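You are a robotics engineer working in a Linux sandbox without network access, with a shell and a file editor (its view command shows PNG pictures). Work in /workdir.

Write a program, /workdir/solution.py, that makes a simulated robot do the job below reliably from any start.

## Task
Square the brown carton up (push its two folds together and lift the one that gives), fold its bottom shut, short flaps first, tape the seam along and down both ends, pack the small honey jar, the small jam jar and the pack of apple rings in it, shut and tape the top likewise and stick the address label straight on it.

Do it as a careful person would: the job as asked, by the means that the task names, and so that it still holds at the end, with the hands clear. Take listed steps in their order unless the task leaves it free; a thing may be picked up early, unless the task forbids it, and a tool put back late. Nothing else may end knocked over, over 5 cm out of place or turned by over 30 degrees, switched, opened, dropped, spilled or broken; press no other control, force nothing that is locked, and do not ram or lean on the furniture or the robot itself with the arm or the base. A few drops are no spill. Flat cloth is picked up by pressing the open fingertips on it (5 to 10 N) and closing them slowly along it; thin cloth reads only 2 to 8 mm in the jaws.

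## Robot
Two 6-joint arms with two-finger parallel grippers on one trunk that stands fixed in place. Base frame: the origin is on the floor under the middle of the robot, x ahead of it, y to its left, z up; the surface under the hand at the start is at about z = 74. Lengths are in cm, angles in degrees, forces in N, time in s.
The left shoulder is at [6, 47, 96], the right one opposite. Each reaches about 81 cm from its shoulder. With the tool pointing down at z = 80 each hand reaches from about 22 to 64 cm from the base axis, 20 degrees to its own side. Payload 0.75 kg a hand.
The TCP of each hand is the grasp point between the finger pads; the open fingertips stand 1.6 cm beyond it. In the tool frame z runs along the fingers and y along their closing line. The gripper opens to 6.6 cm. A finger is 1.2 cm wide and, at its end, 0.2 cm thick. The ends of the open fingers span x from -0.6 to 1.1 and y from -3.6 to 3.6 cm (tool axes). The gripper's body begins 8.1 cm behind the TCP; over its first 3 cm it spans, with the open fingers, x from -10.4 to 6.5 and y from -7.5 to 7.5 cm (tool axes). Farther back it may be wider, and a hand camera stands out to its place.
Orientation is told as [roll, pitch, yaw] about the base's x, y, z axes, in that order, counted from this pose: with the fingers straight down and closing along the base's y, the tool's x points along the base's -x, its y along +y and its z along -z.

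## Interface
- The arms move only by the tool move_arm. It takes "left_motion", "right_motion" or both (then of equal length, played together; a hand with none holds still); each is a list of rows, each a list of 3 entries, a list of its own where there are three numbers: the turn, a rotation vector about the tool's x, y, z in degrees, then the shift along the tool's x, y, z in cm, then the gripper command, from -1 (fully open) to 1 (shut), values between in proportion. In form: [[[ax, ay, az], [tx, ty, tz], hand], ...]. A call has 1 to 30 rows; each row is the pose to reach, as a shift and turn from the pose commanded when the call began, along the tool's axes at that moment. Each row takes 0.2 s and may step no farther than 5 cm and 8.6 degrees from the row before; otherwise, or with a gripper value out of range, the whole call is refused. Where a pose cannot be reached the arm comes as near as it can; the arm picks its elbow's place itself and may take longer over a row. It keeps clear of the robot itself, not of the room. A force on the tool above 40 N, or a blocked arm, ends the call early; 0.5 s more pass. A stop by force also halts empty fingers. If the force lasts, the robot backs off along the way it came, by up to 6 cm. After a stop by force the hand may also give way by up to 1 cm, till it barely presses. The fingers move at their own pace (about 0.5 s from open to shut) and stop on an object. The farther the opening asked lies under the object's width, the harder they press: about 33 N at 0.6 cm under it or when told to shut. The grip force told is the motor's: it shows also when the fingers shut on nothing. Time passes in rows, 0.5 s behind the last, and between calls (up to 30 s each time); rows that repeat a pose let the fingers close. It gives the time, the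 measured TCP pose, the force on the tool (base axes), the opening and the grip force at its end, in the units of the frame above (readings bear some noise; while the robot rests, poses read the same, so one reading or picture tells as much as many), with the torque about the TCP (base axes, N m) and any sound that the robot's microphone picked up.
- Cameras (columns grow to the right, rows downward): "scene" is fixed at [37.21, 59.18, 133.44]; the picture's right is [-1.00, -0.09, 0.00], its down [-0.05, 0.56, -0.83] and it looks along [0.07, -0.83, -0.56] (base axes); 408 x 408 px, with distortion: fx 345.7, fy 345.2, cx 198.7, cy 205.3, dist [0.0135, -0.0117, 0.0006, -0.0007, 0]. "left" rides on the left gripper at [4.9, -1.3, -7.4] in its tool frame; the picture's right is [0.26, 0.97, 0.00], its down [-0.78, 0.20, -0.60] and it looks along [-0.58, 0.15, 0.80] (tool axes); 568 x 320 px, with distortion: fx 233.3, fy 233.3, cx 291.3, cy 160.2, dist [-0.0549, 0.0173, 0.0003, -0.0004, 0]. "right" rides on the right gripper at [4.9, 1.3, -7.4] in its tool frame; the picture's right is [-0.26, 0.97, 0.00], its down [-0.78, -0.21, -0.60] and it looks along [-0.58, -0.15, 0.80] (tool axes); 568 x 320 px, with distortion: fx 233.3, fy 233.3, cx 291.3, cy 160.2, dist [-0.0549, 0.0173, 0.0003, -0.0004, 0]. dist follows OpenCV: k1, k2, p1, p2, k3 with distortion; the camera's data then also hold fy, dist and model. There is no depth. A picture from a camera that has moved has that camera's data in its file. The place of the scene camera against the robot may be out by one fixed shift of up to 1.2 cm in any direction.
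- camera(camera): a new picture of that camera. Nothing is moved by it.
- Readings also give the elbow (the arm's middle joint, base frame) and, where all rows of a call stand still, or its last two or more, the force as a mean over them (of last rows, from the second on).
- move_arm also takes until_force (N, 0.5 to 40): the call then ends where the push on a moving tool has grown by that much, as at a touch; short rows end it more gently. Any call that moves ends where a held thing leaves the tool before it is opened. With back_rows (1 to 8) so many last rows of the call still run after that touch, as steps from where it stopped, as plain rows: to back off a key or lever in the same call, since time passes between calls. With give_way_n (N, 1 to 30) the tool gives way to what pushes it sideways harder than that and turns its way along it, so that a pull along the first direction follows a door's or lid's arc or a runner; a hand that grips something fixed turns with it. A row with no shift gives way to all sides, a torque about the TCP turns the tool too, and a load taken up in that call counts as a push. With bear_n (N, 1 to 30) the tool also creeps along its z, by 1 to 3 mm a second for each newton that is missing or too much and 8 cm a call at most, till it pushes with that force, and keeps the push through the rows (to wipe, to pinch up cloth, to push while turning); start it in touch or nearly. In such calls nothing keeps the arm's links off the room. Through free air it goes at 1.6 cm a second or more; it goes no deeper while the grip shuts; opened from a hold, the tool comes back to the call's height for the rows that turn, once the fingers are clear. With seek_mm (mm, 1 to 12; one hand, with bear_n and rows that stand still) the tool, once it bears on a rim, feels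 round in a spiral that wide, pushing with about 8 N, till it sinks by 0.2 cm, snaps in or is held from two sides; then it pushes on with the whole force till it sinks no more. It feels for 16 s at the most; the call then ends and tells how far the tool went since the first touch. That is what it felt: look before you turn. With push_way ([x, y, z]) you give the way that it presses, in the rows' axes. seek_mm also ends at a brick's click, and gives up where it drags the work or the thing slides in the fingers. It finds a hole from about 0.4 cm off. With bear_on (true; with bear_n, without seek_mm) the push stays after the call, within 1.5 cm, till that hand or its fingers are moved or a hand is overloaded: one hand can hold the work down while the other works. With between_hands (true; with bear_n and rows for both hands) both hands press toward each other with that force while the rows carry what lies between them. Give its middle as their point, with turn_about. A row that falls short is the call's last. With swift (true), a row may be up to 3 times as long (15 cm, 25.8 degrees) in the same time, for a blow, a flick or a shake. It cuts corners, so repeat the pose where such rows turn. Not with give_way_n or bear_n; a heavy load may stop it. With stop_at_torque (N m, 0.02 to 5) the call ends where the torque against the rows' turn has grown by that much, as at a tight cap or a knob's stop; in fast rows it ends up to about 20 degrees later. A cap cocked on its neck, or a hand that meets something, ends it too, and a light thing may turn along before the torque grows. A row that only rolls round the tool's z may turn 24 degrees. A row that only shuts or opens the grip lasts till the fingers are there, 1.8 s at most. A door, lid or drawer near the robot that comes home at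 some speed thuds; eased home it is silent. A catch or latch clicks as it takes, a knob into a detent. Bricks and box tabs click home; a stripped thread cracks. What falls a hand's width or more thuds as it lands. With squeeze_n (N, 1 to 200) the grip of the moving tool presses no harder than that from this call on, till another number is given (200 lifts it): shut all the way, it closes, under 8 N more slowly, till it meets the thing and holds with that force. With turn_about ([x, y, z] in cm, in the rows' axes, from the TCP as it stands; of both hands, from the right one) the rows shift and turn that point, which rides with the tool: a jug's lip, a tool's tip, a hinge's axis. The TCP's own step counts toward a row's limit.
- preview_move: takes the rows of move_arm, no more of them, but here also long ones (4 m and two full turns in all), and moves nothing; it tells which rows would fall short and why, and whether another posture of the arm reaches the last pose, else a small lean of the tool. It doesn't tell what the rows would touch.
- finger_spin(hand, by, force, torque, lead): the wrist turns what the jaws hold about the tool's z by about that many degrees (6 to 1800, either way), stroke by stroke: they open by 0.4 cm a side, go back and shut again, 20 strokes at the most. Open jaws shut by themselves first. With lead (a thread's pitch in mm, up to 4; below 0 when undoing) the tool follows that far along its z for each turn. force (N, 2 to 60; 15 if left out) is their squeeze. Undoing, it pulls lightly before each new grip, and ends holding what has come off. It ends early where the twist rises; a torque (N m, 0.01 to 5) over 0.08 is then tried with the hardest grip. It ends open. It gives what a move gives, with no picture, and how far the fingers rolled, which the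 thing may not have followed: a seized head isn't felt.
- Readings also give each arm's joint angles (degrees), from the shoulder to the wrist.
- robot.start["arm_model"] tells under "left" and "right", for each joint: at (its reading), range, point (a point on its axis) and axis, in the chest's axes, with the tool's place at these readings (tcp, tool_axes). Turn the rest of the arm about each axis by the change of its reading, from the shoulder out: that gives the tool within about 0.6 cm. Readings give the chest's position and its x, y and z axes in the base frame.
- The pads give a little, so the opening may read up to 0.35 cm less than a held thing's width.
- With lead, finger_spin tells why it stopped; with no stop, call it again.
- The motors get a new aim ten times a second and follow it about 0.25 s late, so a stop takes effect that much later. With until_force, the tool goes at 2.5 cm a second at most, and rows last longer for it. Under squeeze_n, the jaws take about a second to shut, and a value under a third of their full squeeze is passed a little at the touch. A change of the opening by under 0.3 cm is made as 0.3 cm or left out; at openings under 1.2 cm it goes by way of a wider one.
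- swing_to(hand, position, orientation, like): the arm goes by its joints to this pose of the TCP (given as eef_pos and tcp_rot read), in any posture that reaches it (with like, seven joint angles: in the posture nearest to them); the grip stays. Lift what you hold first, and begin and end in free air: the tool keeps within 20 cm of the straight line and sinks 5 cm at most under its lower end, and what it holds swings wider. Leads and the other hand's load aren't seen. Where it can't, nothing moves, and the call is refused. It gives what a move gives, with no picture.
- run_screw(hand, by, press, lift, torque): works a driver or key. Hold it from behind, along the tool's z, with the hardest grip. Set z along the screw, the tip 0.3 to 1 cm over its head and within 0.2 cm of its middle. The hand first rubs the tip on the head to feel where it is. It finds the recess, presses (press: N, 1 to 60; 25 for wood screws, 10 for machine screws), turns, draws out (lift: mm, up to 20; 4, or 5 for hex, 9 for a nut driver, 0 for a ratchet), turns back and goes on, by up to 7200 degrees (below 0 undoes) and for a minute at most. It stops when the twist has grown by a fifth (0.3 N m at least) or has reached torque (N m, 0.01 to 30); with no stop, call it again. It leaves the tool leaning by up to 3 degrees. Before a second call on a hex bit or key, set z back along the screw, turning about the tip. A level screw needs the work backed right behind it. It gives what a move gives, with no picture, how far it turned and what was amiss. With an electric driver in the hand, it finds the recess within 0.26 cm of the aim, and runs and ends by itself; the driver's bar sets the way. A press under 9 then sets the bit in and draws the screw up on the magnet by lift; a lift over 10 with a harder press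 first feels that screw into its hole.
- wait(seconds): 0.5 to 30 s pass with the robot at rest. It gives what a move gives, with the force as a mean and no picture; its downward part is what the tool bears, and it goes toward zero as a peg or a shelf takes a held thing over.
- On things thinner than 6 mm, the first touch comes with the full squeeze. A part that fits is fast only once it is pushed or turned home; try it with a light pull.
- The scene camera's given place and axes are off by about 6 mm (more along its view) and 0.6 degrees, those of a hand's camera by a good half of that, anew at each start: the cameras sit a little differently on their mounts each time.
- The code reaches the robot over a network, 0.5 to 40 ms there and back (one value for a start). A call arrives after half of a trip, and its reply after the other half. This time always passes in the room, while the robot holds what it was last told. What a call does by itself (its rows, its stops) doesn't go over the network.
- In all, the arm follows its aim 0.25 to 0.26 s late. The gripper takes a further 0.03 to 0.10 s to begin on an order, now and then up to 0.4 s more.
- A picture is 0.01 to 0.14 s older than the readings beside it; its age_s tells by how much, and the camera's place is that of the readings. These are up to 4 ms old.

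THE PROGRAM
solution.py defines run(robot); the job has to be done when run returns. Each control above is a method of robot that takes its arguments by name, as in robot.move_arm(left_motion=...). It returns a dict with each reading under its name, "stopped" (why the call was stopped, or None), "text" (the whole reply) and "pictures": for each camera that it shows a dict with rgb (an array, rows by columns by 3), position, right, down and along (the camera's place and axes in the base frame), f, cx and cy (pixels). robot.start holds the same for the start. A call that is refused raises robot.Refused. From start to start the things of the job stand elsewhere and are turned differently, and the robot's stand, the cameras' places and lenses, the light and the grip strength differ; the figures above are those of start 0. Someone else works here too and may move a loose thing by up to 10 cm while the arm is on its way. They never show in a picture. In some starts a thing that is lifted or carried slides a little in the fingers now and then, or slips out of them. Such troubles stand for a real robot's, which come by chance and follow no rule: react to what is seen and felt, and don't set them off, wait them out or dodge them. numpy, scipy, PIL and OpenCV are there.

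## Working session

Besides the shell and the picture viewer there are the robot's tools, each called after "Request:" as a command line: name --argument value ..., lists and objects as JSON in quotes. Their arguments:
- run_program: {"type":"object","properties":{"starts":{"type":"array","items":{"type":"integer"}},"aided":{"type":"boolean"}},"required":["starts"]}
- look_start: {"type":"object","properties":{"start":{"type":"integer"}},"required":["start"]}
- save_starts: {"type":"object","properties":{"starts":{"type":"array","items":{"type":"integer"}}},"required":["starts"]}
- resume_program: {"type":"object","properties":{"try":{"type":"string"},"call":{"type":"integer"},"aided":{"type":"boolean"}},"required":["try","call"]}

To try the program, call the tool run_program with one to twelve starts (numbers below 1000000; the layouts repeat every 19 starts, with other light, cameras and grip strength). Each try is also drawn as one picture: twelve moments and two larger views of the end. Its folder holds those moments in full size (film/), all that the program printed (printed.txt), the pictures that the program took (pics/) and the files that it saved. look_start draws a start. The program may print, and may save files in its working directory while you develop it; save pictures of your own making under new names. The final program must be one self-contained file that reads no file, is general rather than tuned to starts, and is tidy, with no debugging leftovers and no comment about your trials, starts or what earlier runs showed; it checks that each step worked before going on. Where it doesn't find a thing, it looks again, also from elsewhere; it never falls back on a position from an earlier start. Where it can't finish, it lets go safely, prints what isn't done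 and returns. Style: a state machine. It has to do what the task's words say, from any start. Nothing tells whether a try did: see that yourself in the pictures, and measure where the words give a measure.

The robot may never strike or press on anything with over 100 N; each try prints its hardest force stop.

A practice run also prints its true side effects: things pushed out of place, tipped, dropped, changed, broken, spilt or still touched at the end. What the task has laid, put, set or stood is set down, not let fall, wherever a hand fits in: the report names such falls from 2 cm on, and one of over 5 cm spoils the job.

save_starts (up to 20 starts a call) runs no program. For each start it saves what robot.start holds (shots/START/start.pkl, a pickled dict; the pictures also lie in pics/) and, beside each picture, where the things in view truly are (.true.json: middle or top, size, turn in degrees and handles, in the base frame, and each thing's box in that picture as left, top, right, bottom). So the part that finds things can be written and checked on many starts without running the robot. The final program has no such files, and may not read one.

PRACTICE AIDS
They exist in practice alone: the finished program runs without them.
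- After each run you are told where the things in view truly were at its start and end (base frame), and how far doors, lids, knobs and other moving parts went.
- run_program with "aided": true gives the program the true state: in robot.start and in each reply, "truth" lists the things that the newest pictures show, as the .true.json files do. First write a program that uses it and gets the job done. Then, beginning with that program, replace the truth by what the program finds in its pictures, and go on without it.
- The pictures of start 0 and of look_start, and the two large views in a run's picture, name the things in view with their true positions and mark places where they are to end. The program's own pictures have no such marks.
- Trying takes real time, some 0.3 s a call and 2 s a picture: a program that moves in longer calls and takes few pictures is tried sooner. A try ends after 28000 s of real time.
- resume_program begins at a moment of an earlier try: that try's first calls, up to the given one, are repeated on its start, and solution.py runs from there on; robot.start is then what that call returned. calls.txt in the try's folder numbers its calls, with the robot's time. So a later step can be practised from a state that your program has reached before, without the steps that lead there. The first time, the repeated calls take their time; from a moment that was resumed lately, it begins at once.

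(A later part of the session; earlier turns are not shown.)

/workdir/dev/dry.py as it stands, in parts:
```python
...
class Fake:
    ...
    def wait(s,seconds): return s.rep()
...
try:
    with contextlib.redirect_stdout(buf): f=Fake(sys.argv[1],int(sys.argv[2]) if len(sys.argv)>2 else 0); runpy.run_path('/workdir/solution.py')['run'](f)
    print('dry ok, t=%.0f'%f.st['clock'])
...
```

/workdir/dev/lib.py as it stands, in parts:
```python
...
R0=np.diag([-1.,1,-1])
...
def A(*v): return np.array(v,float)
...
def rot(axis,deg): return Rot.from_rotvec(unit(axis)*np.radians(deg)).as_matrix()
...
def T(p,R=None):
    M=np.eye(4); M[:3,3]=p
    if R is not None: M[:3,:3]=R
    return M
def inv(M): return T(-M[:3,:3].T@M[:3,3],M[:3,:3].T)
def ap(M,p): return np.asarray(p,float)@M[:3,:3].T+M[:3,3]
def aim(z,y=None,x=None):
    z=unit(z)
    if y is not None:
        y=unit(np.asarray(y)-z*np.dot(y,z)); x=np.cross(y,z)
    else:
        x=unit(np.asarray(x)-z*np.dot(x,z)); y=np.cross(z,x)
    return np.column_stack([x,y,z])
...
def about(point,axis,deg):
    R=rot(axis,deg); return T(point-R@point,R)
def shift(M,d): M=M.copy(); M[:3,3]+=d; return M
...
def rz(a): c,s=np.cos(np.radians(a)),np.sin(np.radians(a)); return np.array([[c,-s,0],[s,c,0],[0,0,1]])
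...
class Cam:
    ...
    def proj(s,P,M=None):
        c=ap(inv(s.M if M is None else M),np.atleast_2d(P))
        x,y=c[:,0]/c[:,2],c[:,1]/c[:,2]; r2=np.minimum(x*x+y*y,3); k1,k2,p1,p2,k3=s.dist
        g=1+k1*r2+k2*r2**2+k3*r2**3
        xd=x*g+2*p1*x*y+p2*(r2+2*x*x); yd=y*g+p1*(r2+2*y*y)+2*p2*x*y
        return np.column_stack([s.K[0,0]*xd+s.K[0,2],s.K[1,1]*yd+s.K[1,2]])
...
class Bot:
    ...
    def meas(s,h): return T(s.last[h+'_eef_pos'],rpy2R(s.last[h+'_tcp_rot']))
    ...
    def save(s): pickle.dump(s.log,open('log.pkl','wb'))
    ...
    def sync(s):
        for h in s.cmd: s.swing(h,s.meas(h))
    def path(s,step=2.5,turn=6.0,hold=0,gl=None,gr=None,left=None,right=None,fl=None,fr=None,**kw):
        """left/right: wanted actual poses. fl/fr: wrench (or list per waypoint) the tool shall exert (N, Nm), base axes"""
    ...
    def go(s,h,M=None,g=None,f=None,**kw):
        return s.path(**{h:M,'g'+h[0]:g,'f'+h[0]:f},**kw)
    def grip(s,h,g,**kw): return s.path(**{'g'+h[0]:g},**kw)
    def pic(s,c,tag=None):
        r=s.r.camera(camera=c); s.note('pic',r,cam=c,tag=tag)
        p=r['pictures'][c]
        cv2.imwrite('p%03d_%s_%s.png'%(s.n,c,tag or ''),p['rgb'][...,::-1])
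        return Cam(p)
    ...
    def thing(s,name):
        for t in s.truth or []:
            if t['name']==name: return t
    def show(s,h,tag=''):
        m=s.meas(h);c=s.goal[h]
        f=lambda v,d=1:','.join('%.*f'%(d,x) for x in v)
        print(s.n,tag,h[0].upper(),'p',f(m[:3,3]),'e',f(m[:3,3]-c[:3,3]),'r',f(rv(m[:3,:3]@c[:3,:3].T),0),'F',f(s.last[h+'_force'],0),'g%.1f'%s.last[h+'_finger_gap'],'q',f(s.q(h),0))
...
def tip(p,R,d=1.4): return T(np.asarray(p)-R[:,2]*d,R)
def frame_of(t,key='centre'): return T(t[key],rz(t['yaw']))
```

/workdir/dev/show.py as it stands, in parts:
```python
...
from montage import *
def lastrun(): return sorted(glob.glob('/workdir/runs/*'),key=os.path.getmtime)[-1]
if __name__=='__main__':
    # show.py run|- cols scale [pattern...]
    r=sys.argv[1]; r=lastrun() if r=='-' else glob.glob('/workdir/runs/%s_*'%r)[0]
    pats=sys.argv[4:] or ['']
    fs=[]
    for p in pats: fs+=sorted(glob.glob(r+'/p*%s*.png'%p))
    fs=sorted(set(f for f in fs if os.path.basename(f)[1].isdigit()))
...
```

View /workdir/view/a.png

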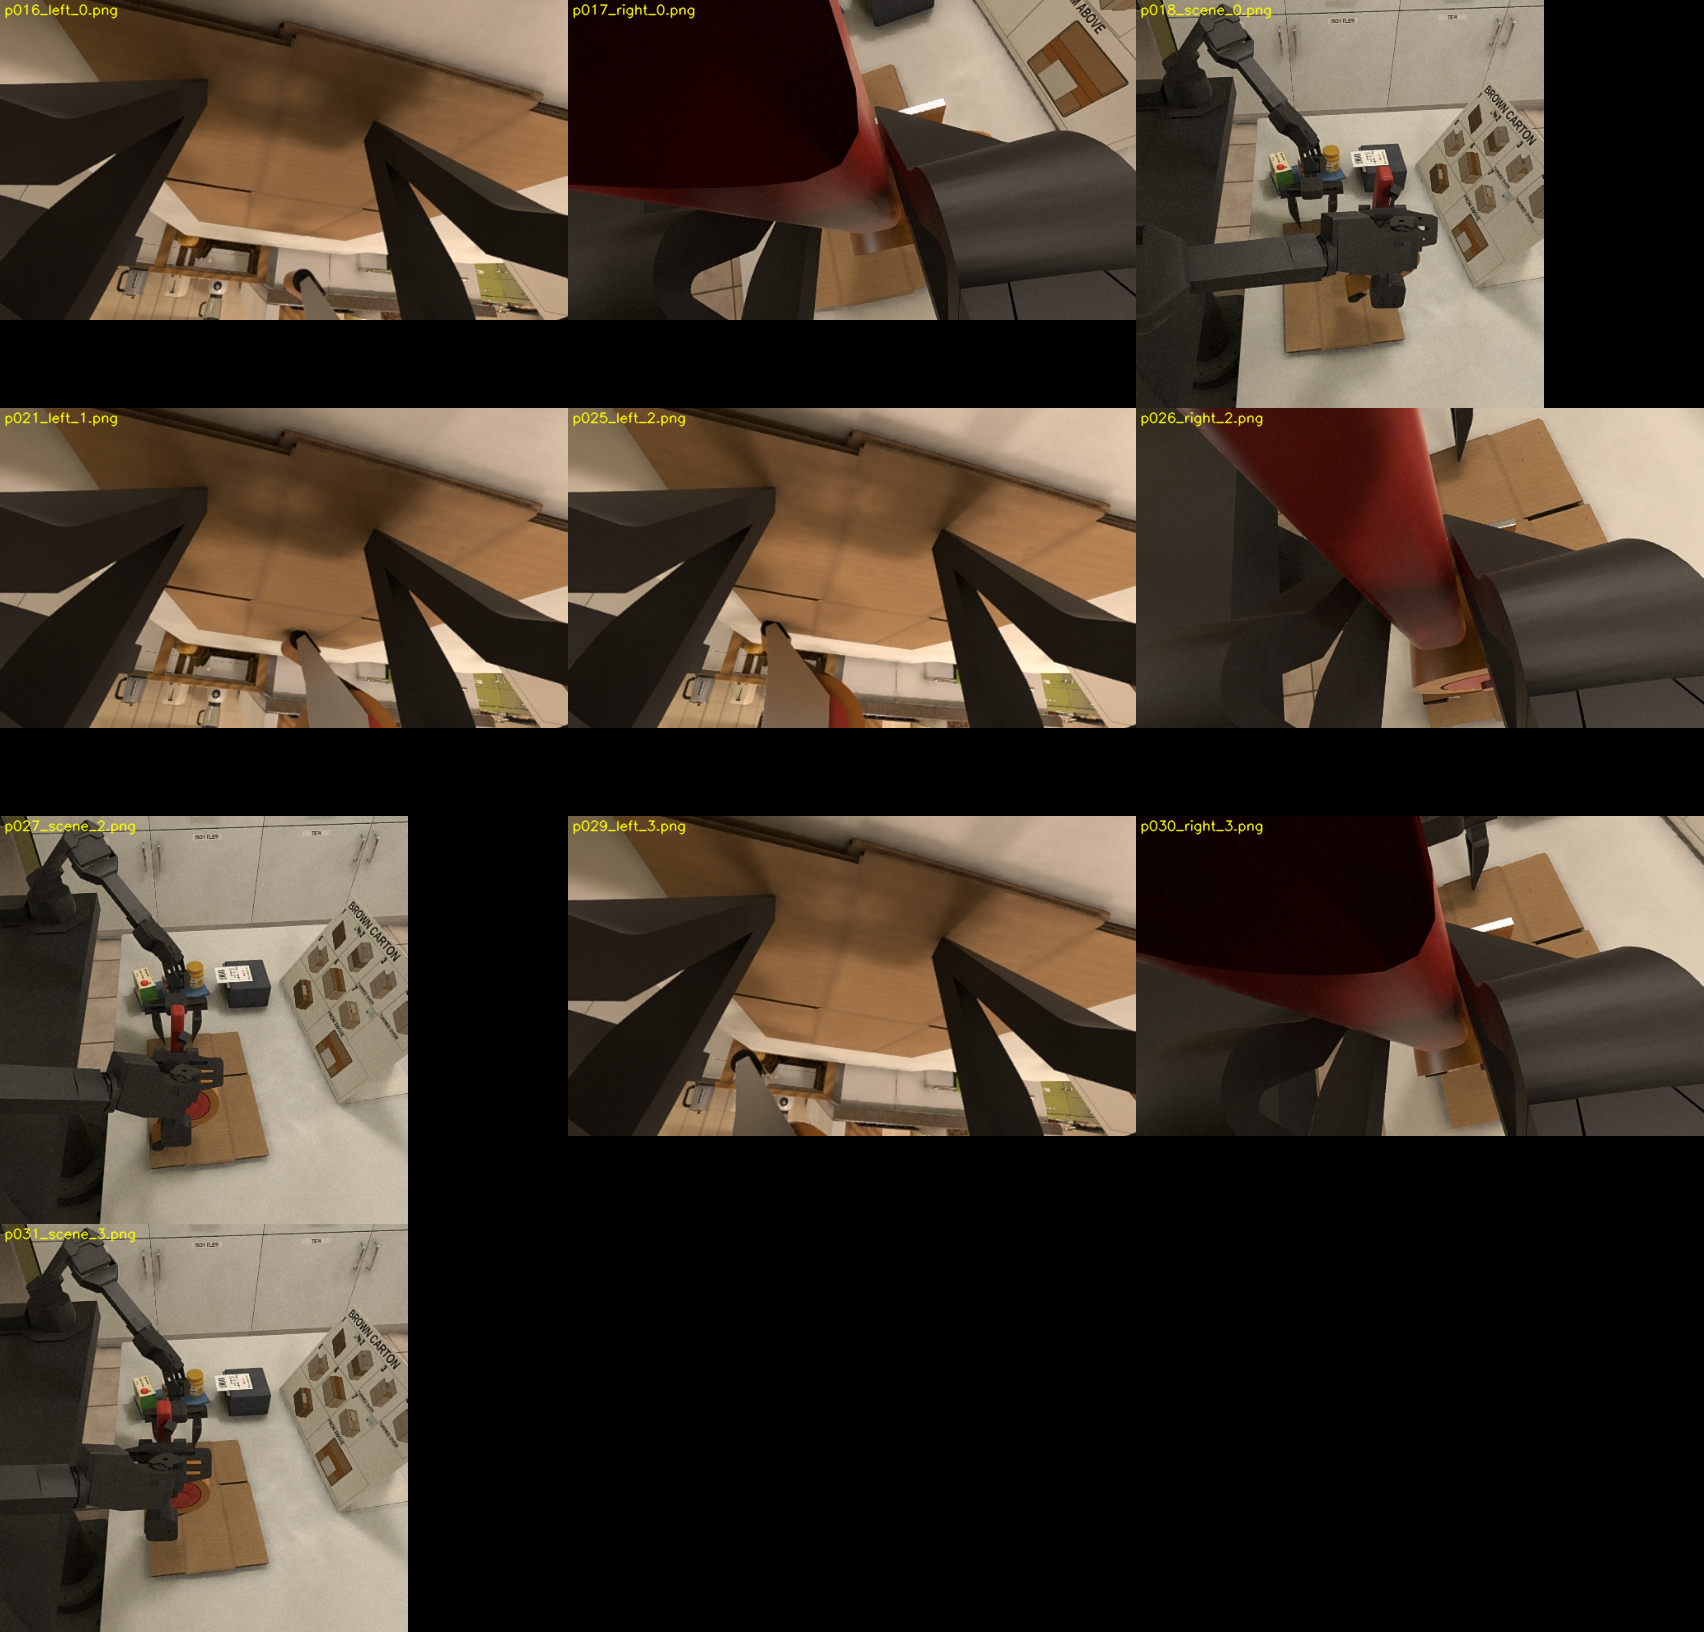

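```bash
cd /workdir && cat > dev/crop.py <<'E'
"""crop.py RUN scale cols  pat:x0,y0,x1,y1[:f] ..."""
import sys,glob,os,cv2,numpy as np
r=sys.argv[1]; r=sorted(glob.glob('/workdir/runs/*'),key=os.path.getmtime)[-1] if r=='-' else glob.glob('/workdir/runs/%s_*'%r)[0]
ims=[]
for a in sys.argv[4:]:
    p=a.split(':'); 
    for f in sorted(glob.glob(r+'/p*%s*.png'%p[0])):
        im=cv2.imread(f)
        if len(p)>1 and p[1]: x0,y0,x1,y1=map(int,p[1].split(',')); im=im[y0:y1,x0:x1]
        if len(p)>2: im=im[::-1,::-1]
        s=float(sys.argv[2]); im=cv2.resize((255*(im/255.)**.8).astype('uint8'),None,fx=s,fy=s,interpolation=cv2.INTER_CUBIC if s>1 else cv2.INTER_AREA)
        cv2.putText(im,os.path.basename(f)[1:-4],(2,12),0,.4,(0,255,255)); ims.append(im)
c=int(sys.argv[3]); H=max(i.shape[0] for i in ims); W=max(i.shape[1] for i in ims)
ims=[np.pad(i,((0,H-i.shape[0]),(0,W-i.shape[1]),(0,0))) for i in ims]; ims+=[ims[0]*0]*(-len(ims)%c)
cv2.imwrite('/workdir/view/a.png',np.vstack([np.hstack(ims[i:i+c]) for i in range(0,len(ims),c)]))
E
python3 dev/crop.py 022 3 2 left:160,190,380,320:f
```

```text
(no output)
```

View /workdir/view/a.png

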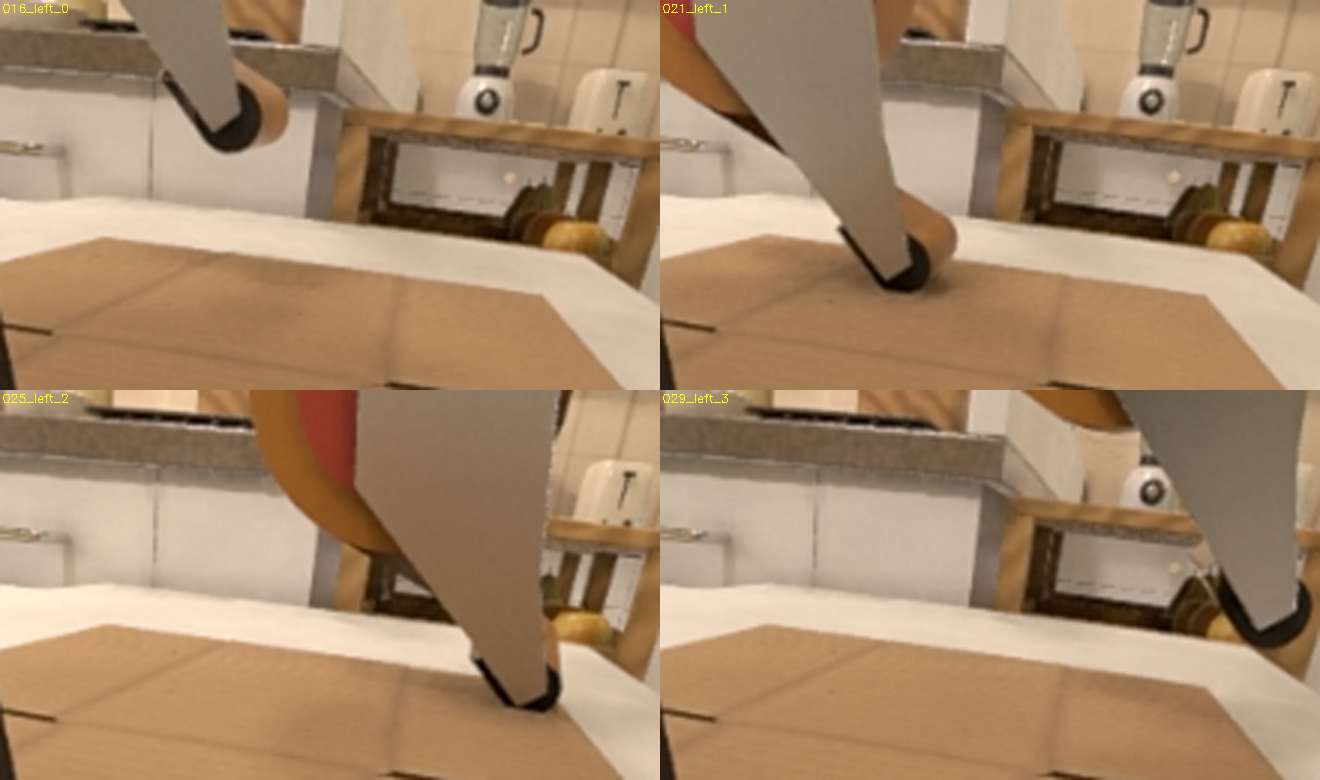

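```bash
cd /workdir
cat > solution.py <<'E'
import sys; sys.path.insert(0,'/workdir/dev')
from lib import *
def run(robot):
    b=Bot(robot)
    try: main(b)
    finally: b.save()
def pitch(b):
    t=b.thing('red tape gun')
    if not t: return None
    return round(float(np.degrees(np.arcsin(np.clip((t['handles'][0][2]-t['centre'][2])/9.38,-1,1))))),t['tilt']
def main(b):
    b.sync()
    b.go('right',T([38,-44,100],R0))
    for zt,lean in((76.9,0),(76.0,0),(75.5,0),(75.8,-20),(75.8,25)):
        b.pic('right','find'); G=frame_of(b.thing('red tape gun')); n,v=G[:3,0],G[:3,1]
        R=aim(-Z+n*np.tan(np.radians(lean)),x=-n)
        P=ap(G,[-4.6 if lean>=0 else -6,-1.72,0]); P[2]=zt
        M=tip(P,R,1.6)
        b.go('right',[M@T([0,0,-8]),M@T([0,0,-2]),M],g=-.3,step=1.5)
        b.grip('right',1,hold=4); out=[b.last['right_finger_gap'],b.last['right_finger_force']]
        for dz in(3,7,13):
            b.go('right',shift(M,Z*dz),step=1,f=Z*3); out.append(pitch(b))
        b.wait(4); out.append(pitch(b))
        U=shift(M,Z*22); b.go('right',U)
        for a in(-10,-20,-30):
            b.go('right',about(U[:3,3],v,a)@U,turn=3); out.append(pitch(b))
        print(zt,lean,out,b.last['right_force'])
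        b.go('right',[U,shift(M,Z*10)]); b.go('right',M,step=.7,f=0); b.grip('right',-.3,hold=2); b.go('right',[M@T([0,0,-8]),T([38,-44,100],R0)])
E
python3 dev/dry.py 020
```

```text
dry ok, t=126
```

Request:
run_program --starts '[18]' --aided true

```text
start 18: the program ran to its end; ended at 152 s after 78 calls; force stops 2, the hardest at 50 N; side effects: parcel gun on the floor; picture: runs/023_start18/film.png
truly, at the start (base frame, cm): brown carton middle [45.4, -8.2, 74.2], turned -89.0 degrees; small honey jar middle [47.6, 20.8, 78.2], turned -74.0 degrees; brown carton inside top [41.2, -8.2, 81.3], turned -89.0 degrees; small jam jar middle [40.6, 18.8, 78.2], turned -74.0 degrees; pack of apple rings middle [33.5, 16.8, 78.3], turned -74.0 degrees; address label middle [57.8, 16.5, 81.5], turned -90.0 degrees; brown carton left bottom flap middle [37.3, -5.2, 74.8], turned to 0.0 degrees (shut 90.0, open 0.0); brown carton front bottom flap middle [37.0, -8.3, 74.2], turned to 0.0 degrees (shut 90.0, open 0.0); brown carton back bottom flap middle [37.1, -22.2, 75.1], turned to 0.0 degrees (shut 90.0, open 0.0); brown carton left wall middle [45.3, -5.2, 74.8], turned to 2.0 degrees (shut 90.0, open 0.0); brown carton right bottom flap middle [37.5, -25.3, 74.4], turned to -0.0 degrees (shut 90.0, open 0.0); brown carton back wall middle [45.5, -22.2, 75.1], turned to 178.0 degrees (shut 90.0, open 0.0); farm goods board middle [40.6, 18.8, 74.4], turned -74.0 degrees; brown carton right wall middle [45.5, -25.2, 74.4], turned to 2.0 degrees (shut 90.0, open 0.0); brown carton left top flap middle [53.3, -5.1, 74.8], turned to 0.0 degrees (shut 90.0, open 0.0); brown carton front top flap middle [53.8, -8.1, 74.2], turned to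 0.0 degrees (shut 90.0, open 0.0)
truly, at the end (base frame, cm): brown carton middle [43.8, -0.3, 74.2], turned -99.0 degrees; small honey jar middle [47.6, 20.8, 78.2], turned -75.0 degrees; brown carton inside top [39.6, 0.4, 81.4], turned -99.0 degrees; small jam jar middle [40.6, 18.8, 78.2], turned -74.0 degrees; pack of apple rings middle [33.5, 16.8, 78.3], turned -74.0 degrees; address label middle [57.8, 16.5, 81.5], turned -90.0 degrees; farm goods board middle [40.6, 18.8, 74.4], turned -75.0 degrees; brown carton left bottom flap middle [36.3, 3.9, 74.8], turned to 0.1 degrees (shut 90.0, open 0.0); brown carton right wall middle [41.2, -17.1, 74.4], turned to 2.0 degrees (shut 90.0, open 0.0); brown carton left wall middle [44.2, 2.7, 74.8], turned to 2.0 degrees (shut 90.0, open 0.0); brown carton right top flap middle [49.1, -18.3, 74.4], turned to 0.2 degrees (shut 90.0, open 0.0); brown carton front bottom flap middle [35.5, 1.0, 74.2], turned to 0.1 degrees (shut 90.0, open 0.0); label feeder middle [61.3, 16.5, 77.7], turned -90.0 degrees; brown carton back wall middle [41.7, -14.1, 75.1], turned to 178.0 degrees (shut 90.0, open 0.0); brown carton back top flap middle [50.0, -15.4, 75.1], turned to 0.1 degrees (shut 90.0, open 0.0); brown carton back bottom flap middle [33.4, -12.8, 75.0], turned to 0.5 degrees (shut 90.0, open 0.0)
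truly, parts that move: brown carton left bottom flap turns from 90 (shut) to 0 (open) degrees: 0 at the start, 0 to 0.1 on the way, 0.1 at the end; brown carton front bottom flap turns from 90 (shut) to 0 (open) degrees: 0 at the start, 0 to 0.1 on the way, 0.1 at the end; brown carton back bottom flap turns from 90 (shut) to 0 (open) degrees: 0 at the start, 0 to 0.6 on the way, 0.5 at the end; brown carton left wall turns from 90 (shut) to 0 (open) degrees: 2 at the start, 2 to 2 on the way, 2 at the end; brown carton right bottom flap turns from 90 (shut) to 0 (open) degrees: -0 at the start, -0.2 to 0.1 on the way, -0.1 at the end; brown carton back wall turns from 90 (shut) to 0 (open) degrees: 178 at the start, 178 to 178 on the way, 178 at the end; brown carton right wall turns from 90 (shut) to 0 (open) degrees: 2 at the start, 2 to 2 on the way, 2 at the end; brown carton left top flap turns from 90 (shut) to 0 (open) degrees: 0 at the start, 0 to 0 on the way, 0 at the end
76.9 0 [2.18, 22.7, (9, 9), (21, 21), (44, 44), (46, 45), (41, 41), (31, 31), (21, 21)] [8.5, 1.6, -2.5]
76.0 0 [2.18, 23.0, (9, 9), (22, 22), (44, 44), (46, 45), (36, 36), (26, 26), (16, 16)] [9.0, 1.0, -2.6]
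75.5 0 [2.18, 22.7, (9, 9), (22, 21), (43, 43), (43, 43), (33, 32), (23, 22), (12, 12)] [8.6, 2.0, -3.1]
75.8 -20 [2.18, 23.3, (9, 8), (21, 20), (41, 40), (41, 41), (62, 61), (66, 67), (59, 57)] [9.7, 0.6, -1.9]
   !! 60 move stopped in row 10 (right hand): the force on the tool passed its limit at 50 N (the readings are from after the stop); the commanded pose is now the m
   !! 61 move stopped in row 5 (right hand): the force on the tool passed its limit at 44 N (the readings are from after the stop); the commanded pose is now the me
75.8 25 [2.18, 22.8, (9, 172), (20, 160), (38, 141), (40, 140), (62, 118), (66, 115), (68, 112)] [-3.5, -6.1, -4.8]
   !! 78 move heard: thud, thud
```

```bash
cd /workdir
cat > solution.py <<'E'
import sys; sys.path.insert(0,'/workdir/dev')
from lib import *
def run(robot):
    b=Bot(robot)
    try: main(b)
    finally: b.save()
NOSE=A(14.25,0,0)
def GP(p,tilt=0,yaw=89,side=0):
    z=rz(yaw)@X; R=np.column_stack([-Z,np.cross(-z,-Z),-z])@rz(tilt)
    R=rot(np.cross(z,Z),side)@R
    return T(np.asarray(p)-R@NOSE,R)
def gun(b,tag=''):
    t=b.thing('red tape gun'); G=b.meas('right')@b.mem['H']
    if not t: return
    c=np.array(t['centre']); d=c-t['handles'][0]; d0=G[:3,:3]@A(9.38,1.72,0)
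    print(b.n,tag,'side %.1f'%np.degrees(np.arcsin(d[1]/9.54)),'dc',c-G[:3,3],'dd',d-d0,'e',b.meas('right')[:3,3]-b.goal['right'][:3,3],b.last['right_finger_gap'],b.last['right_force'])
def main(b):
    b.sync()
    b.go('right',T([38,-44,100],R0))
    b.pic('right','find'); G=frame_of(b.thing('red tape gun')); n,v=G[:3,0],G[:3,1]
    R=aim(-Z,x=-n); P=ap(G,[-4.5,-1.72,0]); P[2]=76; M=tip(P,R,1.6)
    b.go('right',[M@T([0,0,-8]),M@T([0,0,-2]),M],g=-.3,step=1.5); b.grip('right',1,hold=4)
    H=inv(b.meas('right'))@frame_of(b.thing('red tape gun'))
    b.go('right',[shift(M,Z*13),shift(M,Z*24)],step=1,f=Z*3)
    t=b.thing('red tape gun'); a=np.degrees(np.arcsin((t['handles'][0][2]-t['centre'][2])/9.38)); print(a)
    b.mem['H']=H=about(A(0,0,1.3),Y,a)@H; Hi=inv(H); gun(b)
    RL=aim(-Z*np.cos(.7)-Y*np.sin(.7),x=Y)
    b.path(left=[tip(A(45,-5,84),RL,1.6),tip(A(45,-5,75.2),RL,1.6)],right=GP([54,-22,82],side=6)@Hi,turn=4); b.path(fl=-Z*8)
    b.show('right'); gun(b); b.pic('left','0')
    for tilt,F in((0,8),(35,6),(-35,6)):
        g=lambda x,z: GP([x,-22,z],tilt,side=4)@Hi
        b.go('right',g(54,79),step=1,turn=4,f=Z*3); b.go('right',g(54,76.3),step=.7); gun(b,'down'); b.go('right',f=-Z*F); gun(b,'press')
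        for x in(51,46):
            b.go('right',g(x,76.3),step=.7); gun(b,x)
        b.pic('left','run')
        b.go('right',g(45,79),step=.7,f=Z*3); gun(b,'lift'); b.pic('left','lift')
E
python3 dev/dry.py 020
```

```text
dry ok, t=58
```

Request:
run_program --starts '[18]' --aided true

```text
start 18: the program crashed; ended at 43 s after 26 calls; force stops 0; side effects: parcel left is still touched; parcel left bottom is still touched; parcel gun is still touched; picture: runs/024_start18/film.png
truly, at the start (base frame, cm): brown carton middle [45.4, -8.2, 74.2], turned -89.0 degrees; small honey jar middle [47.6, 20.8, 78.2], turned -74.0 degrees; brown carton inside top [41.2, -8.2, 81.3], turned -89.0 degrees; small jam jar middle [40.6, 18.8, 78.2], turned -74.0 degrees; pack of apple rings middle [33.5, 16.8, 78.3], turned -74.0 degrees; address label middle [57.8, 16.5, 81.5], turned -90.0 degrees; brown carton left bottom flap middle [37.3, -5.2, 74.8], turned to 0.0 degrees (shut 90.0, open 0.0); brown carton front bottom flap middle [37.0, -8.3, 74.2], turned to 0.0 degrees (shut 90.0, open 0.0); brown carton back bottom flap middle [37.1, -22.2, 75.1], turned to 0.0 degrees (shut 90.0, open 0.0); brown carton left wall middle [45.3, -5.2, 74.8], turned to 2.0 degrees (shut 90.0, open 0.0); brown carton right bottom flap middle [37.5, -25.3, 74.4], turned to -0.0 degrees (shut 90.0, open 0.0); brown carton back wall middle [45.5, -22.2, 75.1], turned to 178.0 degrees (shut 90.0, open 0.0); farm goods board middle [40.6, 18.8, 74.4], turned -74.0 degrees; brown carton right wall middle [45.5, -25.2, 74.4], turned to 2.0 degrees (shut 90.0, open 0.0); brown carton left top flap middle [53.3, -5.1, 74.8], turned to 0.0 degrees (shut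 90.0, open 0.0); brown carton front top flap middle [53.8, -8.1, 74.2], turned to 0.0 degrees (shut 90.0, open 0.0)
truly, at the end (base frame, cm): small honey jar middle [47.6, 20.8, 78.2], turned -74.0 degrees; brown carton inside top [41.4, -8.8, 81.3], turned -89.0 degrees; small jam jar middle [40.6, 18.8, 78.2], turned -74.0 degrees; pack of apple rings middle [33.5, 16.8, 78.3], turned -74.0 degrees; address label middle [57.8, 16.5, 81.5], turned -90.0 degrees; brown carton left wall middle [45.6, -5.7, 74.8], turned to 2.0 degrees (shut 90.0, open 0.0); brown carton left bottom flap middle [37.6, -5.8, 74.8], turned to 0.0 degrees (shut 90.0, open 0.0); red tape gun middle [36.8, -22.0, 90.9], turned -1.0 degrees; brown carton left top flap middle [53.6, -5.6, 74.8], turned to 0.0 degrees (shut 90.0, open 0.0); brown carton front top flap middle [54.0, -8.6, 74.2], turned to 0.0 degrees (shut 90.0, open 0.0); brown carton back wall middle [45.8, -22.7, 75.1], turned to 178.0 degrees (shut 90.0, open 0.0); brown carton back bottom flap middle [37.4, -22.8, 75.0], turned to 0.5 degrees (shut 90.0, open 0.0); brown carton back top flap middle [54.2, -22.6, 75.0], turned to 0.5 degrees (shut 90.0, open 0.0); brown carton right bottom flap middle [37.8, -25.8, 74.4], turned to -0.1 degrees (shut 90.0, open 0.0); brown carton right wall middle [45.8, -25.8, 74.4], turned to 2.0 degrees (shut 90.0, open 0.0); brown carton right top flap middle [53.8, -25.7, 74.4], turned to -0.1 degrees (shut 90.0, open 0.0)
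truly, parts that move: brown carton left bottom flap turns from 90 (shut) to 0 (open) degrees: 0 at the start, 0 to 0 on the way, 0 at the end; brown carton front bottom flap turns from 90 (shut) to 0 (open) degrees: 0 at the start, 0 to 0 on the way, 0 at the end; brown carton back bottom flap turns from 90 (shut) to 0 (open) degrees: 0 at the start, 0 to 0.6 on the way, 0.5 at the end; brown carton left wall turns from 90 (shut) to 0 (open) degrees: 2 at the start, 2 to 2 on the way, 2 at the end; brown carton right bottom flap turns from 90 (shut) to 0 (open) degrees: -0 at the start, -0.1 to -0 on the way, -0.1 at the end; brown carton back wall turns from 90 (shut) to 0 (open) degrees: 178 at the start, 178 to 178 on the way, 178 at the end; brown carton right wall turns from 90 (shut) to 0 (open) degrees: 2 at the start, 2 to 2 on the way, 2 at the end; brown carton left top flap turns from 90 (shut) to 0 (open) degrees: 0 at the start, 0 to 0 on the way, 0 at the end
45.584691402807046
7  side 2.4 dc [-0.21 -0.29 -0.3 ] dd [-0.02 -0.32  0.03] e [-0.13 -0.02 -0.11] 2.18 [2.0, 0.4, -7.2]
9  R p 52.3,-24.3,101.2 e 0.1,-0.0,-0.4 r -0,0,0 F 1,-0,-2 g2.2 q 9,24,79,52,75,87
9  side 3.6 dc [-0.4   0.44 -0.49] dd [-0.28 -0.27 -0.05] e [ 0.06 -0.01 -0.37] 2.18 [1.3, -0.4, -1.6]
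12 down side 1.2 dc [-0.46  0.42 -0.4 ] dd [-0.4  -0.41 -0.04] e [-0.01  0.09  0.3 ] 2.18 [1.6, -0.6, 3.9]
13 press side 0.0 dc [-0.96  0.29 -0.42] dd [-1.37 -0.62 -0.1 ] e [-0.18 -0.18 -0.55] 2.35 [2.2, 0.6, 10.1]
14 51 side -0.6 dc [-1.14  0.29 -0.4 ] dd [-1.58 -0.59 -0.18] e [-0.14 -0.2  -0.84] 2.38 [9.8, 1.9, 3.7]
15 46 side -1.2 dc [-1.13  0.23 -0.36] dd [-1.59 -0.63 -0.08] e [-0.26 -0.21 -0.88] 2.38 [9.4, 1.6, 1.7]
17 lift side 0.6 dc [-0.45  0.33 -0.43] dd [-0.42 -0.44 -0.12] e [ 0.03 -0.09 -0.56] 2.18 [1.1, 0.5, -9.1]
20 down side 0.6 dc [-0.09  0.78  0.68] dd [ 0.71 -0.41  0.86] e [0.33 0.39 1.16] 2.38 [0.0, -0.3, 8.8]
21 press side 0.6 dc [0.04 0.94 1.11] dd [ 1.14 -0.3   1.49] e [-0.08 -0.02  0.36] 2.55 [0.2, 1.6, 10.5]
22 51 side -1.2 dc [0.13 0.82 1.29] dd [ 1.3  -0.51  1.77] e [-0.04 -0.24  0.03] 2.62 [7.5, 0.9, 0.0]
23 46 side -1.2 dc [0.23 0.83 1.4 ] dd [ 1.34 -0.5   1.92] e [-0.02 -0.24  0.05] 2.62 [6.9, 2.1, -0.6]
25 lift side -0.6 dc [-0.22  0.61 -0.05] dd [-0.04 -0.48 -0.07] e [0.19 0.04 0.27] 2.18 [1.6, -0.6, -8.1]
Traceback (most recent call last):
  File "solution.py", line 5, in run
    try: main(b)
         ~~~~^^^
  File "solution.py", line 32, in main
    b.go('right',g(54,79),step=1,turn=4,f=Z*3); b.go('right',g(54,76.3),step=.7); gun(b,'down'); b.go('right',f=-Z*F); gun(b,'press')
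    ~~~~^^^^^^^^^^^^^^^^^^^^^^^^^^^^^^^^^^^^^^
  File "/workdir/dev/lib.py", line 175, in go
    return s.path(**{h:M,'g'+h[0]:g,'f'+h[0]:f},**kw)
           ~~~~~~^^^^^^^^^^^^^^^^^^^^^^^^^^^^^^^^^^^^
  File "/workdir/dev/lib.py", line 148, in path
    if qn is None or k.margin(qn)<-15 or (qn<k.rng[:,0]).any() or (qn>k.rng[:,1]).any(): raise RuntimeError('unreachable %s %s %s'%(h,M[:3,3],qn))
                                                                                         ^^^^^^^^^^^^^^^^^^^^^^^^^^^^^^^^^^^^^^^^^^^^^^^^^^^^^^^^^
RuntimeError: unreachable right [ 59.96 -23.53  95.83] None
```

```bash
cd /workdir && python3 dev/crop.py - 1.6 3 left:100,120,450,320:f
```

```text
(no output)
```

View /workdir/view/a.png

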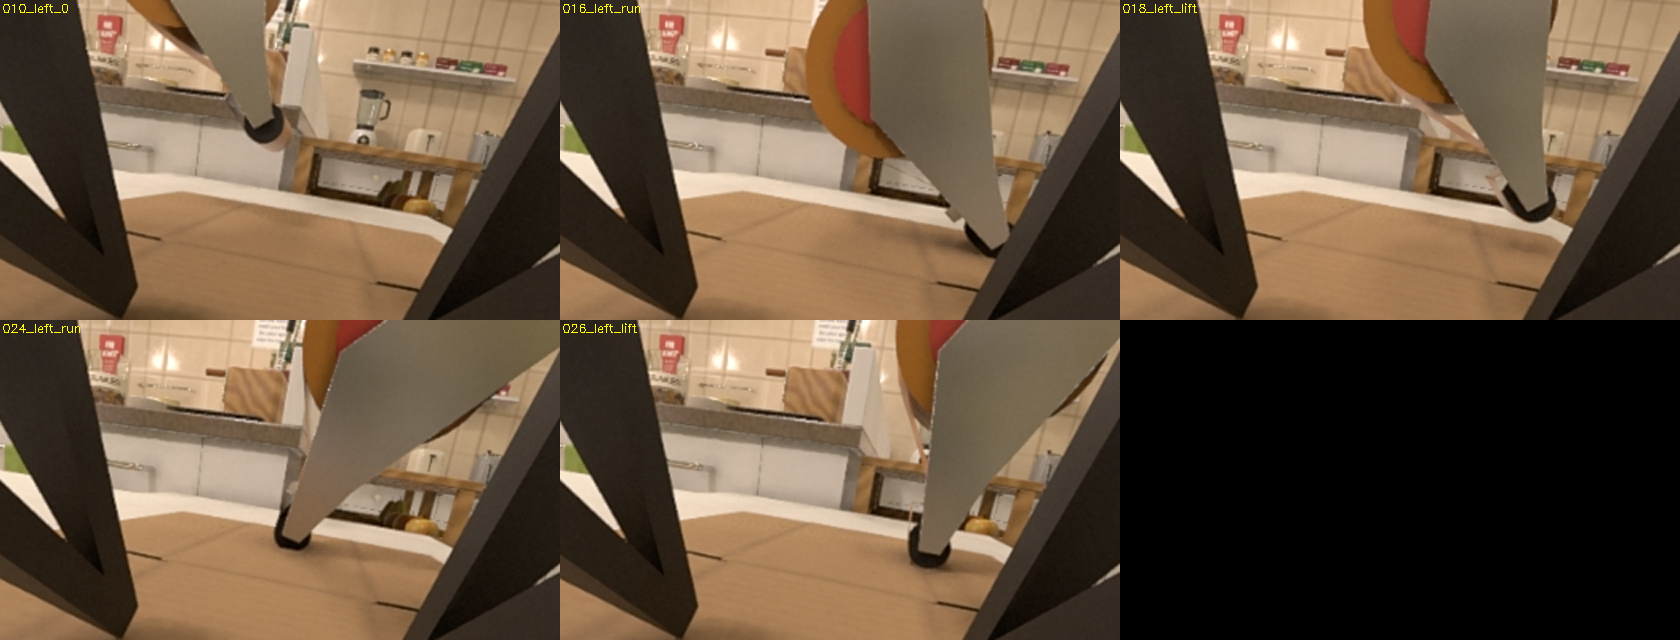

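```bash
cd /workdir && cat > /tmp/g.py <<'E'
import sys; sys.path.insert(0,'/workdir/dev')
from lib import *
ims=[]
for run,n in(('024',4),('004',2),('007',11),('007',17)):
    log=pickle.load(open(glob.glob('/workdir/runs/%s*/log.pkl'%run)[0],'rb')); e=[x for x in log if x['n']==n][0]
    c=Cam(e['reply']['pictures']['right']); t=[t for x in log for t in x['reply'].get('truth',[]) if t['name']=='red tape gun']
    if not t: continue
    G=frame_of(t[0]); xs,ys=np.meshgrid(np.arange(-18,19,.04),np.arange(8,-9,-.04))
    uv=c.proj(ap(G,np.column_stack([xs.ravel(),ys.ravel(),np.full(xs.size,2.7)]))).astype('f4')
    im=cv2.remap(c.rgb[...,::-1],uv[:,0].reshape(xs.shape),uv[:,1].reshape(xs.shape),cv2.INTER_CUBIC)
    for x in range(-15,19,5): im[::3,int((x+18)*25)]=(255,0,0)
    for y in(-5,0,5): im[int((8-y)*25),::3]=(255,0,0)
    ims.append(im)
cv2.imwrite('/workdir/view/a.png',np.vstack(ims[:3]))
E
python3 /tmp/g.py
```

```text
(no output)
```

View /workdir/view/a.png

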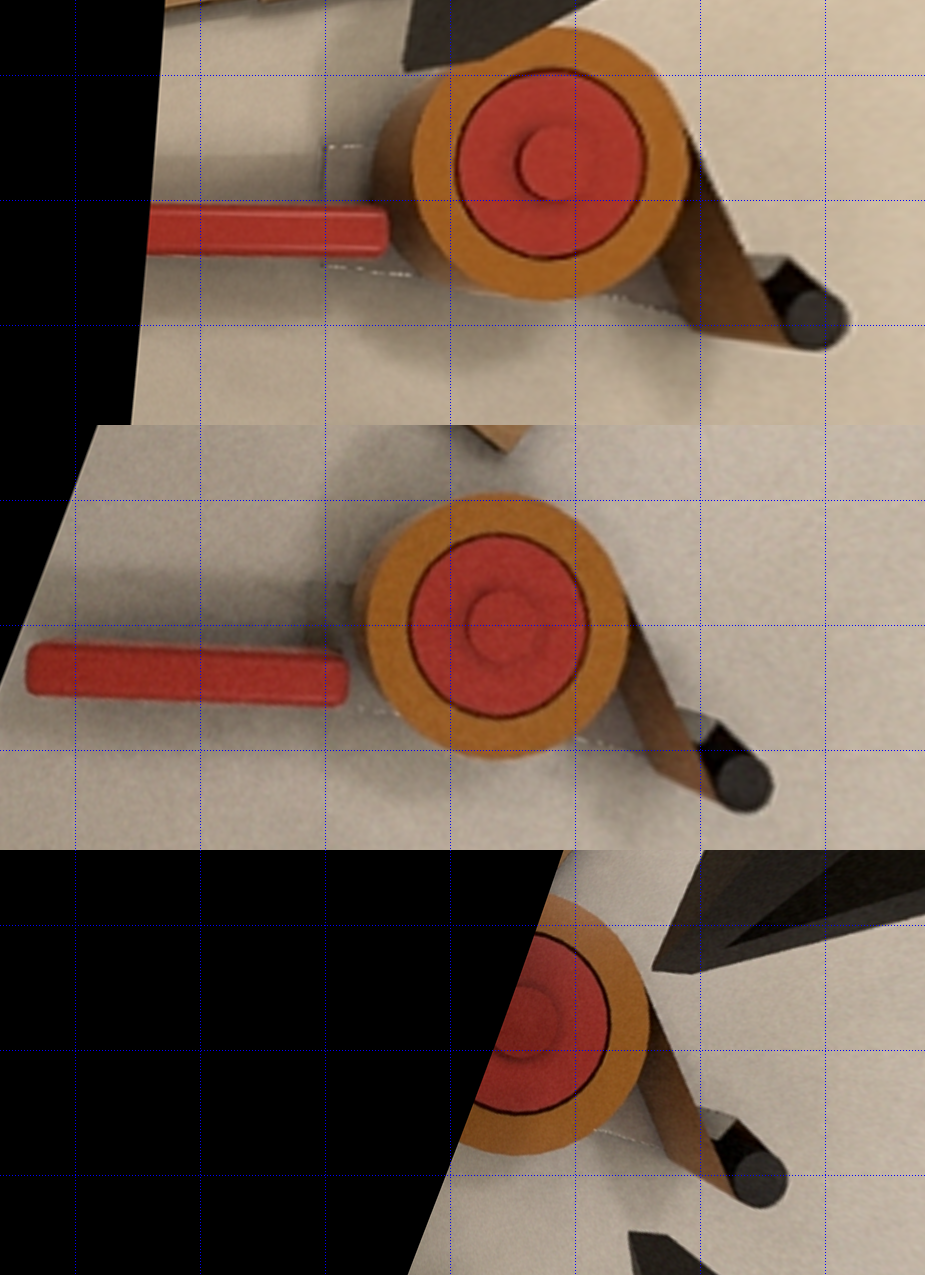

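```bash
cd /workdir
python3 - <<'E'
s=open('/workdir/solution.py').read()
s=s.replace("b=Bot(robot)","b=Bot(robot,('024',10))").replace("NOSE=A(14.25,0,0)","NOSE=A(14.2,-5.1,0)")
s=s[:s.index('def main')]+'''def main(b):
    Hi=inv(b.mem['H'])
    for tilt,F,x0 in((10,14,51),(-25,3,47),(-45,3,45)):
        g=lambda x,z: GP([x,-22,z],tilt,side=5)@Hi
        b.go('right',g(x0,79),step=1,turn=4,f=Z*3); b.go('right',g(x0,76.3),step=.7); gun(b,'down'); b.go('right',f=-Z*F,hold=3); gun(b,'press'); b.pic('left','press')
        for x in(x0-3,x0-7):
            b.go('right',g(x,76.3),step=.5); gun(b,x)
        b.pic('left','run')
        b.go('right',g(x0-8,79),step=.7,f=Z*3); gun(b,'lift'); b.pic('left','lift')
'''
open('/workdir/solution.py','w').write(s)
E
python3 dev/dry.py 024 10
```

```text
DRY FAIL [21] RuntimeError('unreachable right [ 57.67 -23.63  92.06] None')
```

```bash
cd /workdir && sed -i 's/((10,14,51),(-25,3,47),(-45,3,45))/((10,14,51),(-15,4,44),(-33,4,41))/; s/x0-3,x0-7/x0-2,x0-5/; s/g(x0-8,79)/g(x0-6,79)/' solution.py && python3 dev/dry.py 024 10
```

```text
dry ok, t=54
```

Request:
resume_program --try "024_start18" --call 10 --aided true

```text
start 18: the program ran to its end; ended at 54 s after 27 calls; force stops 0; side effects: parcel left is still touched; parcel left bottom is still touched; parcel gun is still touched; picture: runs/025_start18/film.png
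truly, at the start (base frame, cm): brown carton middle [45.4, -8.2, 74.2], turned -89.0 degrees; small honey jar middle [47.6, 20.8, 78.2], turned -74.0 degrees; brown carton inside top [41.2, -8.2, 81.3], turned -89.0 degrees; small jam jar middle [40.6, 18.8, 78.2], turned -74.0 degrees; pack of apple rings middle [33.5, 16.8, 78.3], turned -74.0 degrees; address label middle [57.8, 16.5, 81.5], turned -90.0 degrees; brown carton left bottom flap middle [37.3, -5.2, 74.8], turned to 0.0 degrees (shut 90.0, open 0.0); brown carton front bottom flap middle [37.0, -8.3, 74.2], turned to 0.0 degrees (shut 90.0, open 0.0); brown carton back bottom flap middle [37.1, -22.2, 75.1], turned to 0.0 degrees (shut 90.0, open 0.0); brown carton left wall middle [45.3, -5.2, 74.8], turned to 2.0 degrees (shut 90.0, open 0.0); brown carton right bottom flap middle [37.5, -25.3, 74.4], turned to -0.0 degrees (shut 90.0, open 0.0); brown carton back wall middle [45.5, -22.2, 75.1], turned to 178.0 degrees (shut 90.0, open 0.0); farm goods board middle [40.6, 18.8, 74.4], turned -74.0 degrees; brown carton right wall middle [45.5, -25.2, 74.4], turned to 2.0 degrees (shut 90.0, open 0.0); brown carton left top flap middle [53.3, -5.1, 74.8], turned to 0.0 degrees (shut 90.0, open 0.0); brown carton front top flap middle [53.8, -8.1, 74.2], turned to 0.0 degrees (shut 90.0, open 0.0)
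truly, at the end (base frame, cm): small honey jar middle [47.6, 20.8, 78.2], turned -74.0 degrees; brown carton inside top [41.4, -8.8, 81.3], turned -89.0 degrees; small jam jar middle [40.6, 18.8, 78.2], turned -74.0 degrees; pack of apple rings middle [33.5, 16.8, 78.3], turned -74.0 degrees; address label middle [57.8, 16.5, 81.5], turned -90.0 degrees; brown carton left wall middle [45.6, -5.7, 74.8], turned to 2.0 degrees (shut 90.0, open 0.0); brown carton left bottom flap middle [37.6, -5.8, 74.8], turned to 0.0 degrees (shut 90.0, open 0.0); red tape gun middle [46.4, -23.0, 87.1], turned -178.0 degrees; brown carton front bottom flap middle [37.2, -8.8, 74.2], turned to 0.0 degrees (shut 90.0, open 0.0); brown carton left top flap middle [53.6, -5.6, 74.8], turned to 0.0 degrees (shut 90.0, open 0.0); brown carton front top flap middle [54.0, -8.6, 74.2], turned to 0.0 degrees (shut 90.0, open 0.0); brown carton back wall middle [45.7, -22.7, 75.1], turned to 178.0 degrees (shut 90.0, open 0.0); brown carton right wall middle [45.8, -25.8, 74.4], turned to 2.0 degrees (shut 90.0, open 0.0); brown carton back top flap middle [54.1, -22.6, 75.1], turned to 0.0 degrees (shut 90.0, open 0.0); brown carton back bottom flap middle [37.4, -22.8, 75.0], turned to 0.5 degrees (shut 90.0, open 0.0); brown carton right bottom flap middle [37.8, -25.8, 74.4], turned to -0.1 degrees (shut 90.0, open 0.0)
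truly, parts that move: brown carton left bottom flap turns from 90 (shut) to 0 (open) degrees: 0 at the start, 0 to 0 on the way, 0 at the end; brown carton front bottom flap turns from 90 (shut) to 0 (open) degrees: 0 at the start, 0 to 0 on the way, 0 at the end; brown carton back bottom flap turns from 90 (shut) to 0 (open) degrees: 0 at the start, 0 to 0.6 on the way, 0.5 at the end; brown carton left wall turns from 90 (shut) to 0 (open) degrees: 2 at the start, 2 to 2 on the way, 2 at the end; brown carton right bottom flap turns from 90 (shut) to 0 (open) degrees: -0 at the start, -0.1 to -0 on the way, -0.1 at the end; brown carton back wall turns from 90 (shut) to 0 (open) degrees: 178 at the start, 178 to 178 on the way, 178 at the end; brown carton right wall turns from 90 (shut) to 0 (open) degrees: 2 at the start, 2 to 2 on the way, 2 at the end; brown carton left top flap turns from 90 (shut) to 0 (open) degrees: 0 at the start, 0 to 0 on the way, 0 at the end
12 down side 2.4 dc [-0.44  0.51 -0.4 ] dd [-0.35 -0.33 -0.1 ] e [ 0.1  -0.07  0.48] 2.18 [2.3, -1.0, 4.6]
13 press side 1.8 dc [-0.49  0.45 -0.24] dd [-0.3  -0.49 -0.12] e [-0.08  0.26  0.3 ] 2.18 [7.1, 1.9, 24.6]
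15 49 side 0.6 dc [-0.46  0.44 -0.2 ] dd [-0.22 -0.56 -0.12] e [-0.22 -0.17  0.26] 2.18 [9.3, 1.6, 14.0]
16 46 side 0.0 dc [-0.46  0.37 -0.18] dd [-0.19 -0.66 -0.05] e [-0.16 -0.4   0.22] 2.18 [9.0, 0.2, 14.6]
18 lift side 0.0 dc [-0.38  0.34 -0.21] dd [-0.2  -0.66 -0.14] e [ 0.03 -0.07 -0.56] 2.18 [1.2, 0.4, -9.5]
21 down side 0.0 dc [-0.38  0.04 -0.17] dd [-0.31 -0.86 -0.04] e [ 0.12 -0.01  0.03] 2.18 [0.3, -1.1, 2.3]
22 press side -0.6 dc [-0.53  0.12 -0.14] dd [-0.64 -0.81  0.06] e [-0.23 -0.1  -0.59] 2.21 [5.1, 1.1, 0.7]
24 42 side -0.6 dc [-0.67  0.11 -0.12] dd [-0.9  -0.82  0.14] e [-0.1  -0.09 -0.91] 2.21 [12.1, 1.0, 0.0]
25 39 side 0.0 dc [-0.69  0.13 -0.08] dd [-0.82 -0.71  0.15] e [-0.09 -0.11 -0.95] 2.21 [10.7, 0.9, -0.9]
27 lift side -0.6 dc [-0.43  0.11 -0.18] dd [-0.38 -0.78 -0.03] e [-0.05 -0.08 -1.05] 2.18 [7.9, 1.3, -7.3]
30 down side -0.6 dc [-0.34  0.03 -0.15] dd [-0.31 -0.88  0.16] e [ 0.07 -0.09 -0.15] 2.18 [3.1, -0.6, 3.4]
31 press side -0.6 dc [-0.43  0.06 -0.11] dd [-0.56 -0.89  0.19] e [ 0.05 -0.22 -0.72] 2.18 [-9.4, -0.4, 2.8]
33 39 side -1.2 dc [-0.59  0.01 -0.  ] dd [-0.81 -0.89  0.43] e [-0.19 -0.31 -1.35] 2.21 [15.1, 1.9, -1.0]
34 36 side -1.2 dc [-0.51 -0.02  0.06] dd [-0.68 -0.89  0.37] e [-0.12 -0.18 -1.3 ] 2.21 [14.1, 0.7, -2.1]
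36 lift side -0.6 dc [-0.36  0.03 -0.11] dd [-0.31 -0.82  0.12] e [-0.14  0.03 -0.91] 2.18 [12.4, 2.6, -6.8]
```

```bash
cd /workdir && python3 dev/crop.py - 1.2 3 left:60,120,450,320:f
```

```text
(no output)
```

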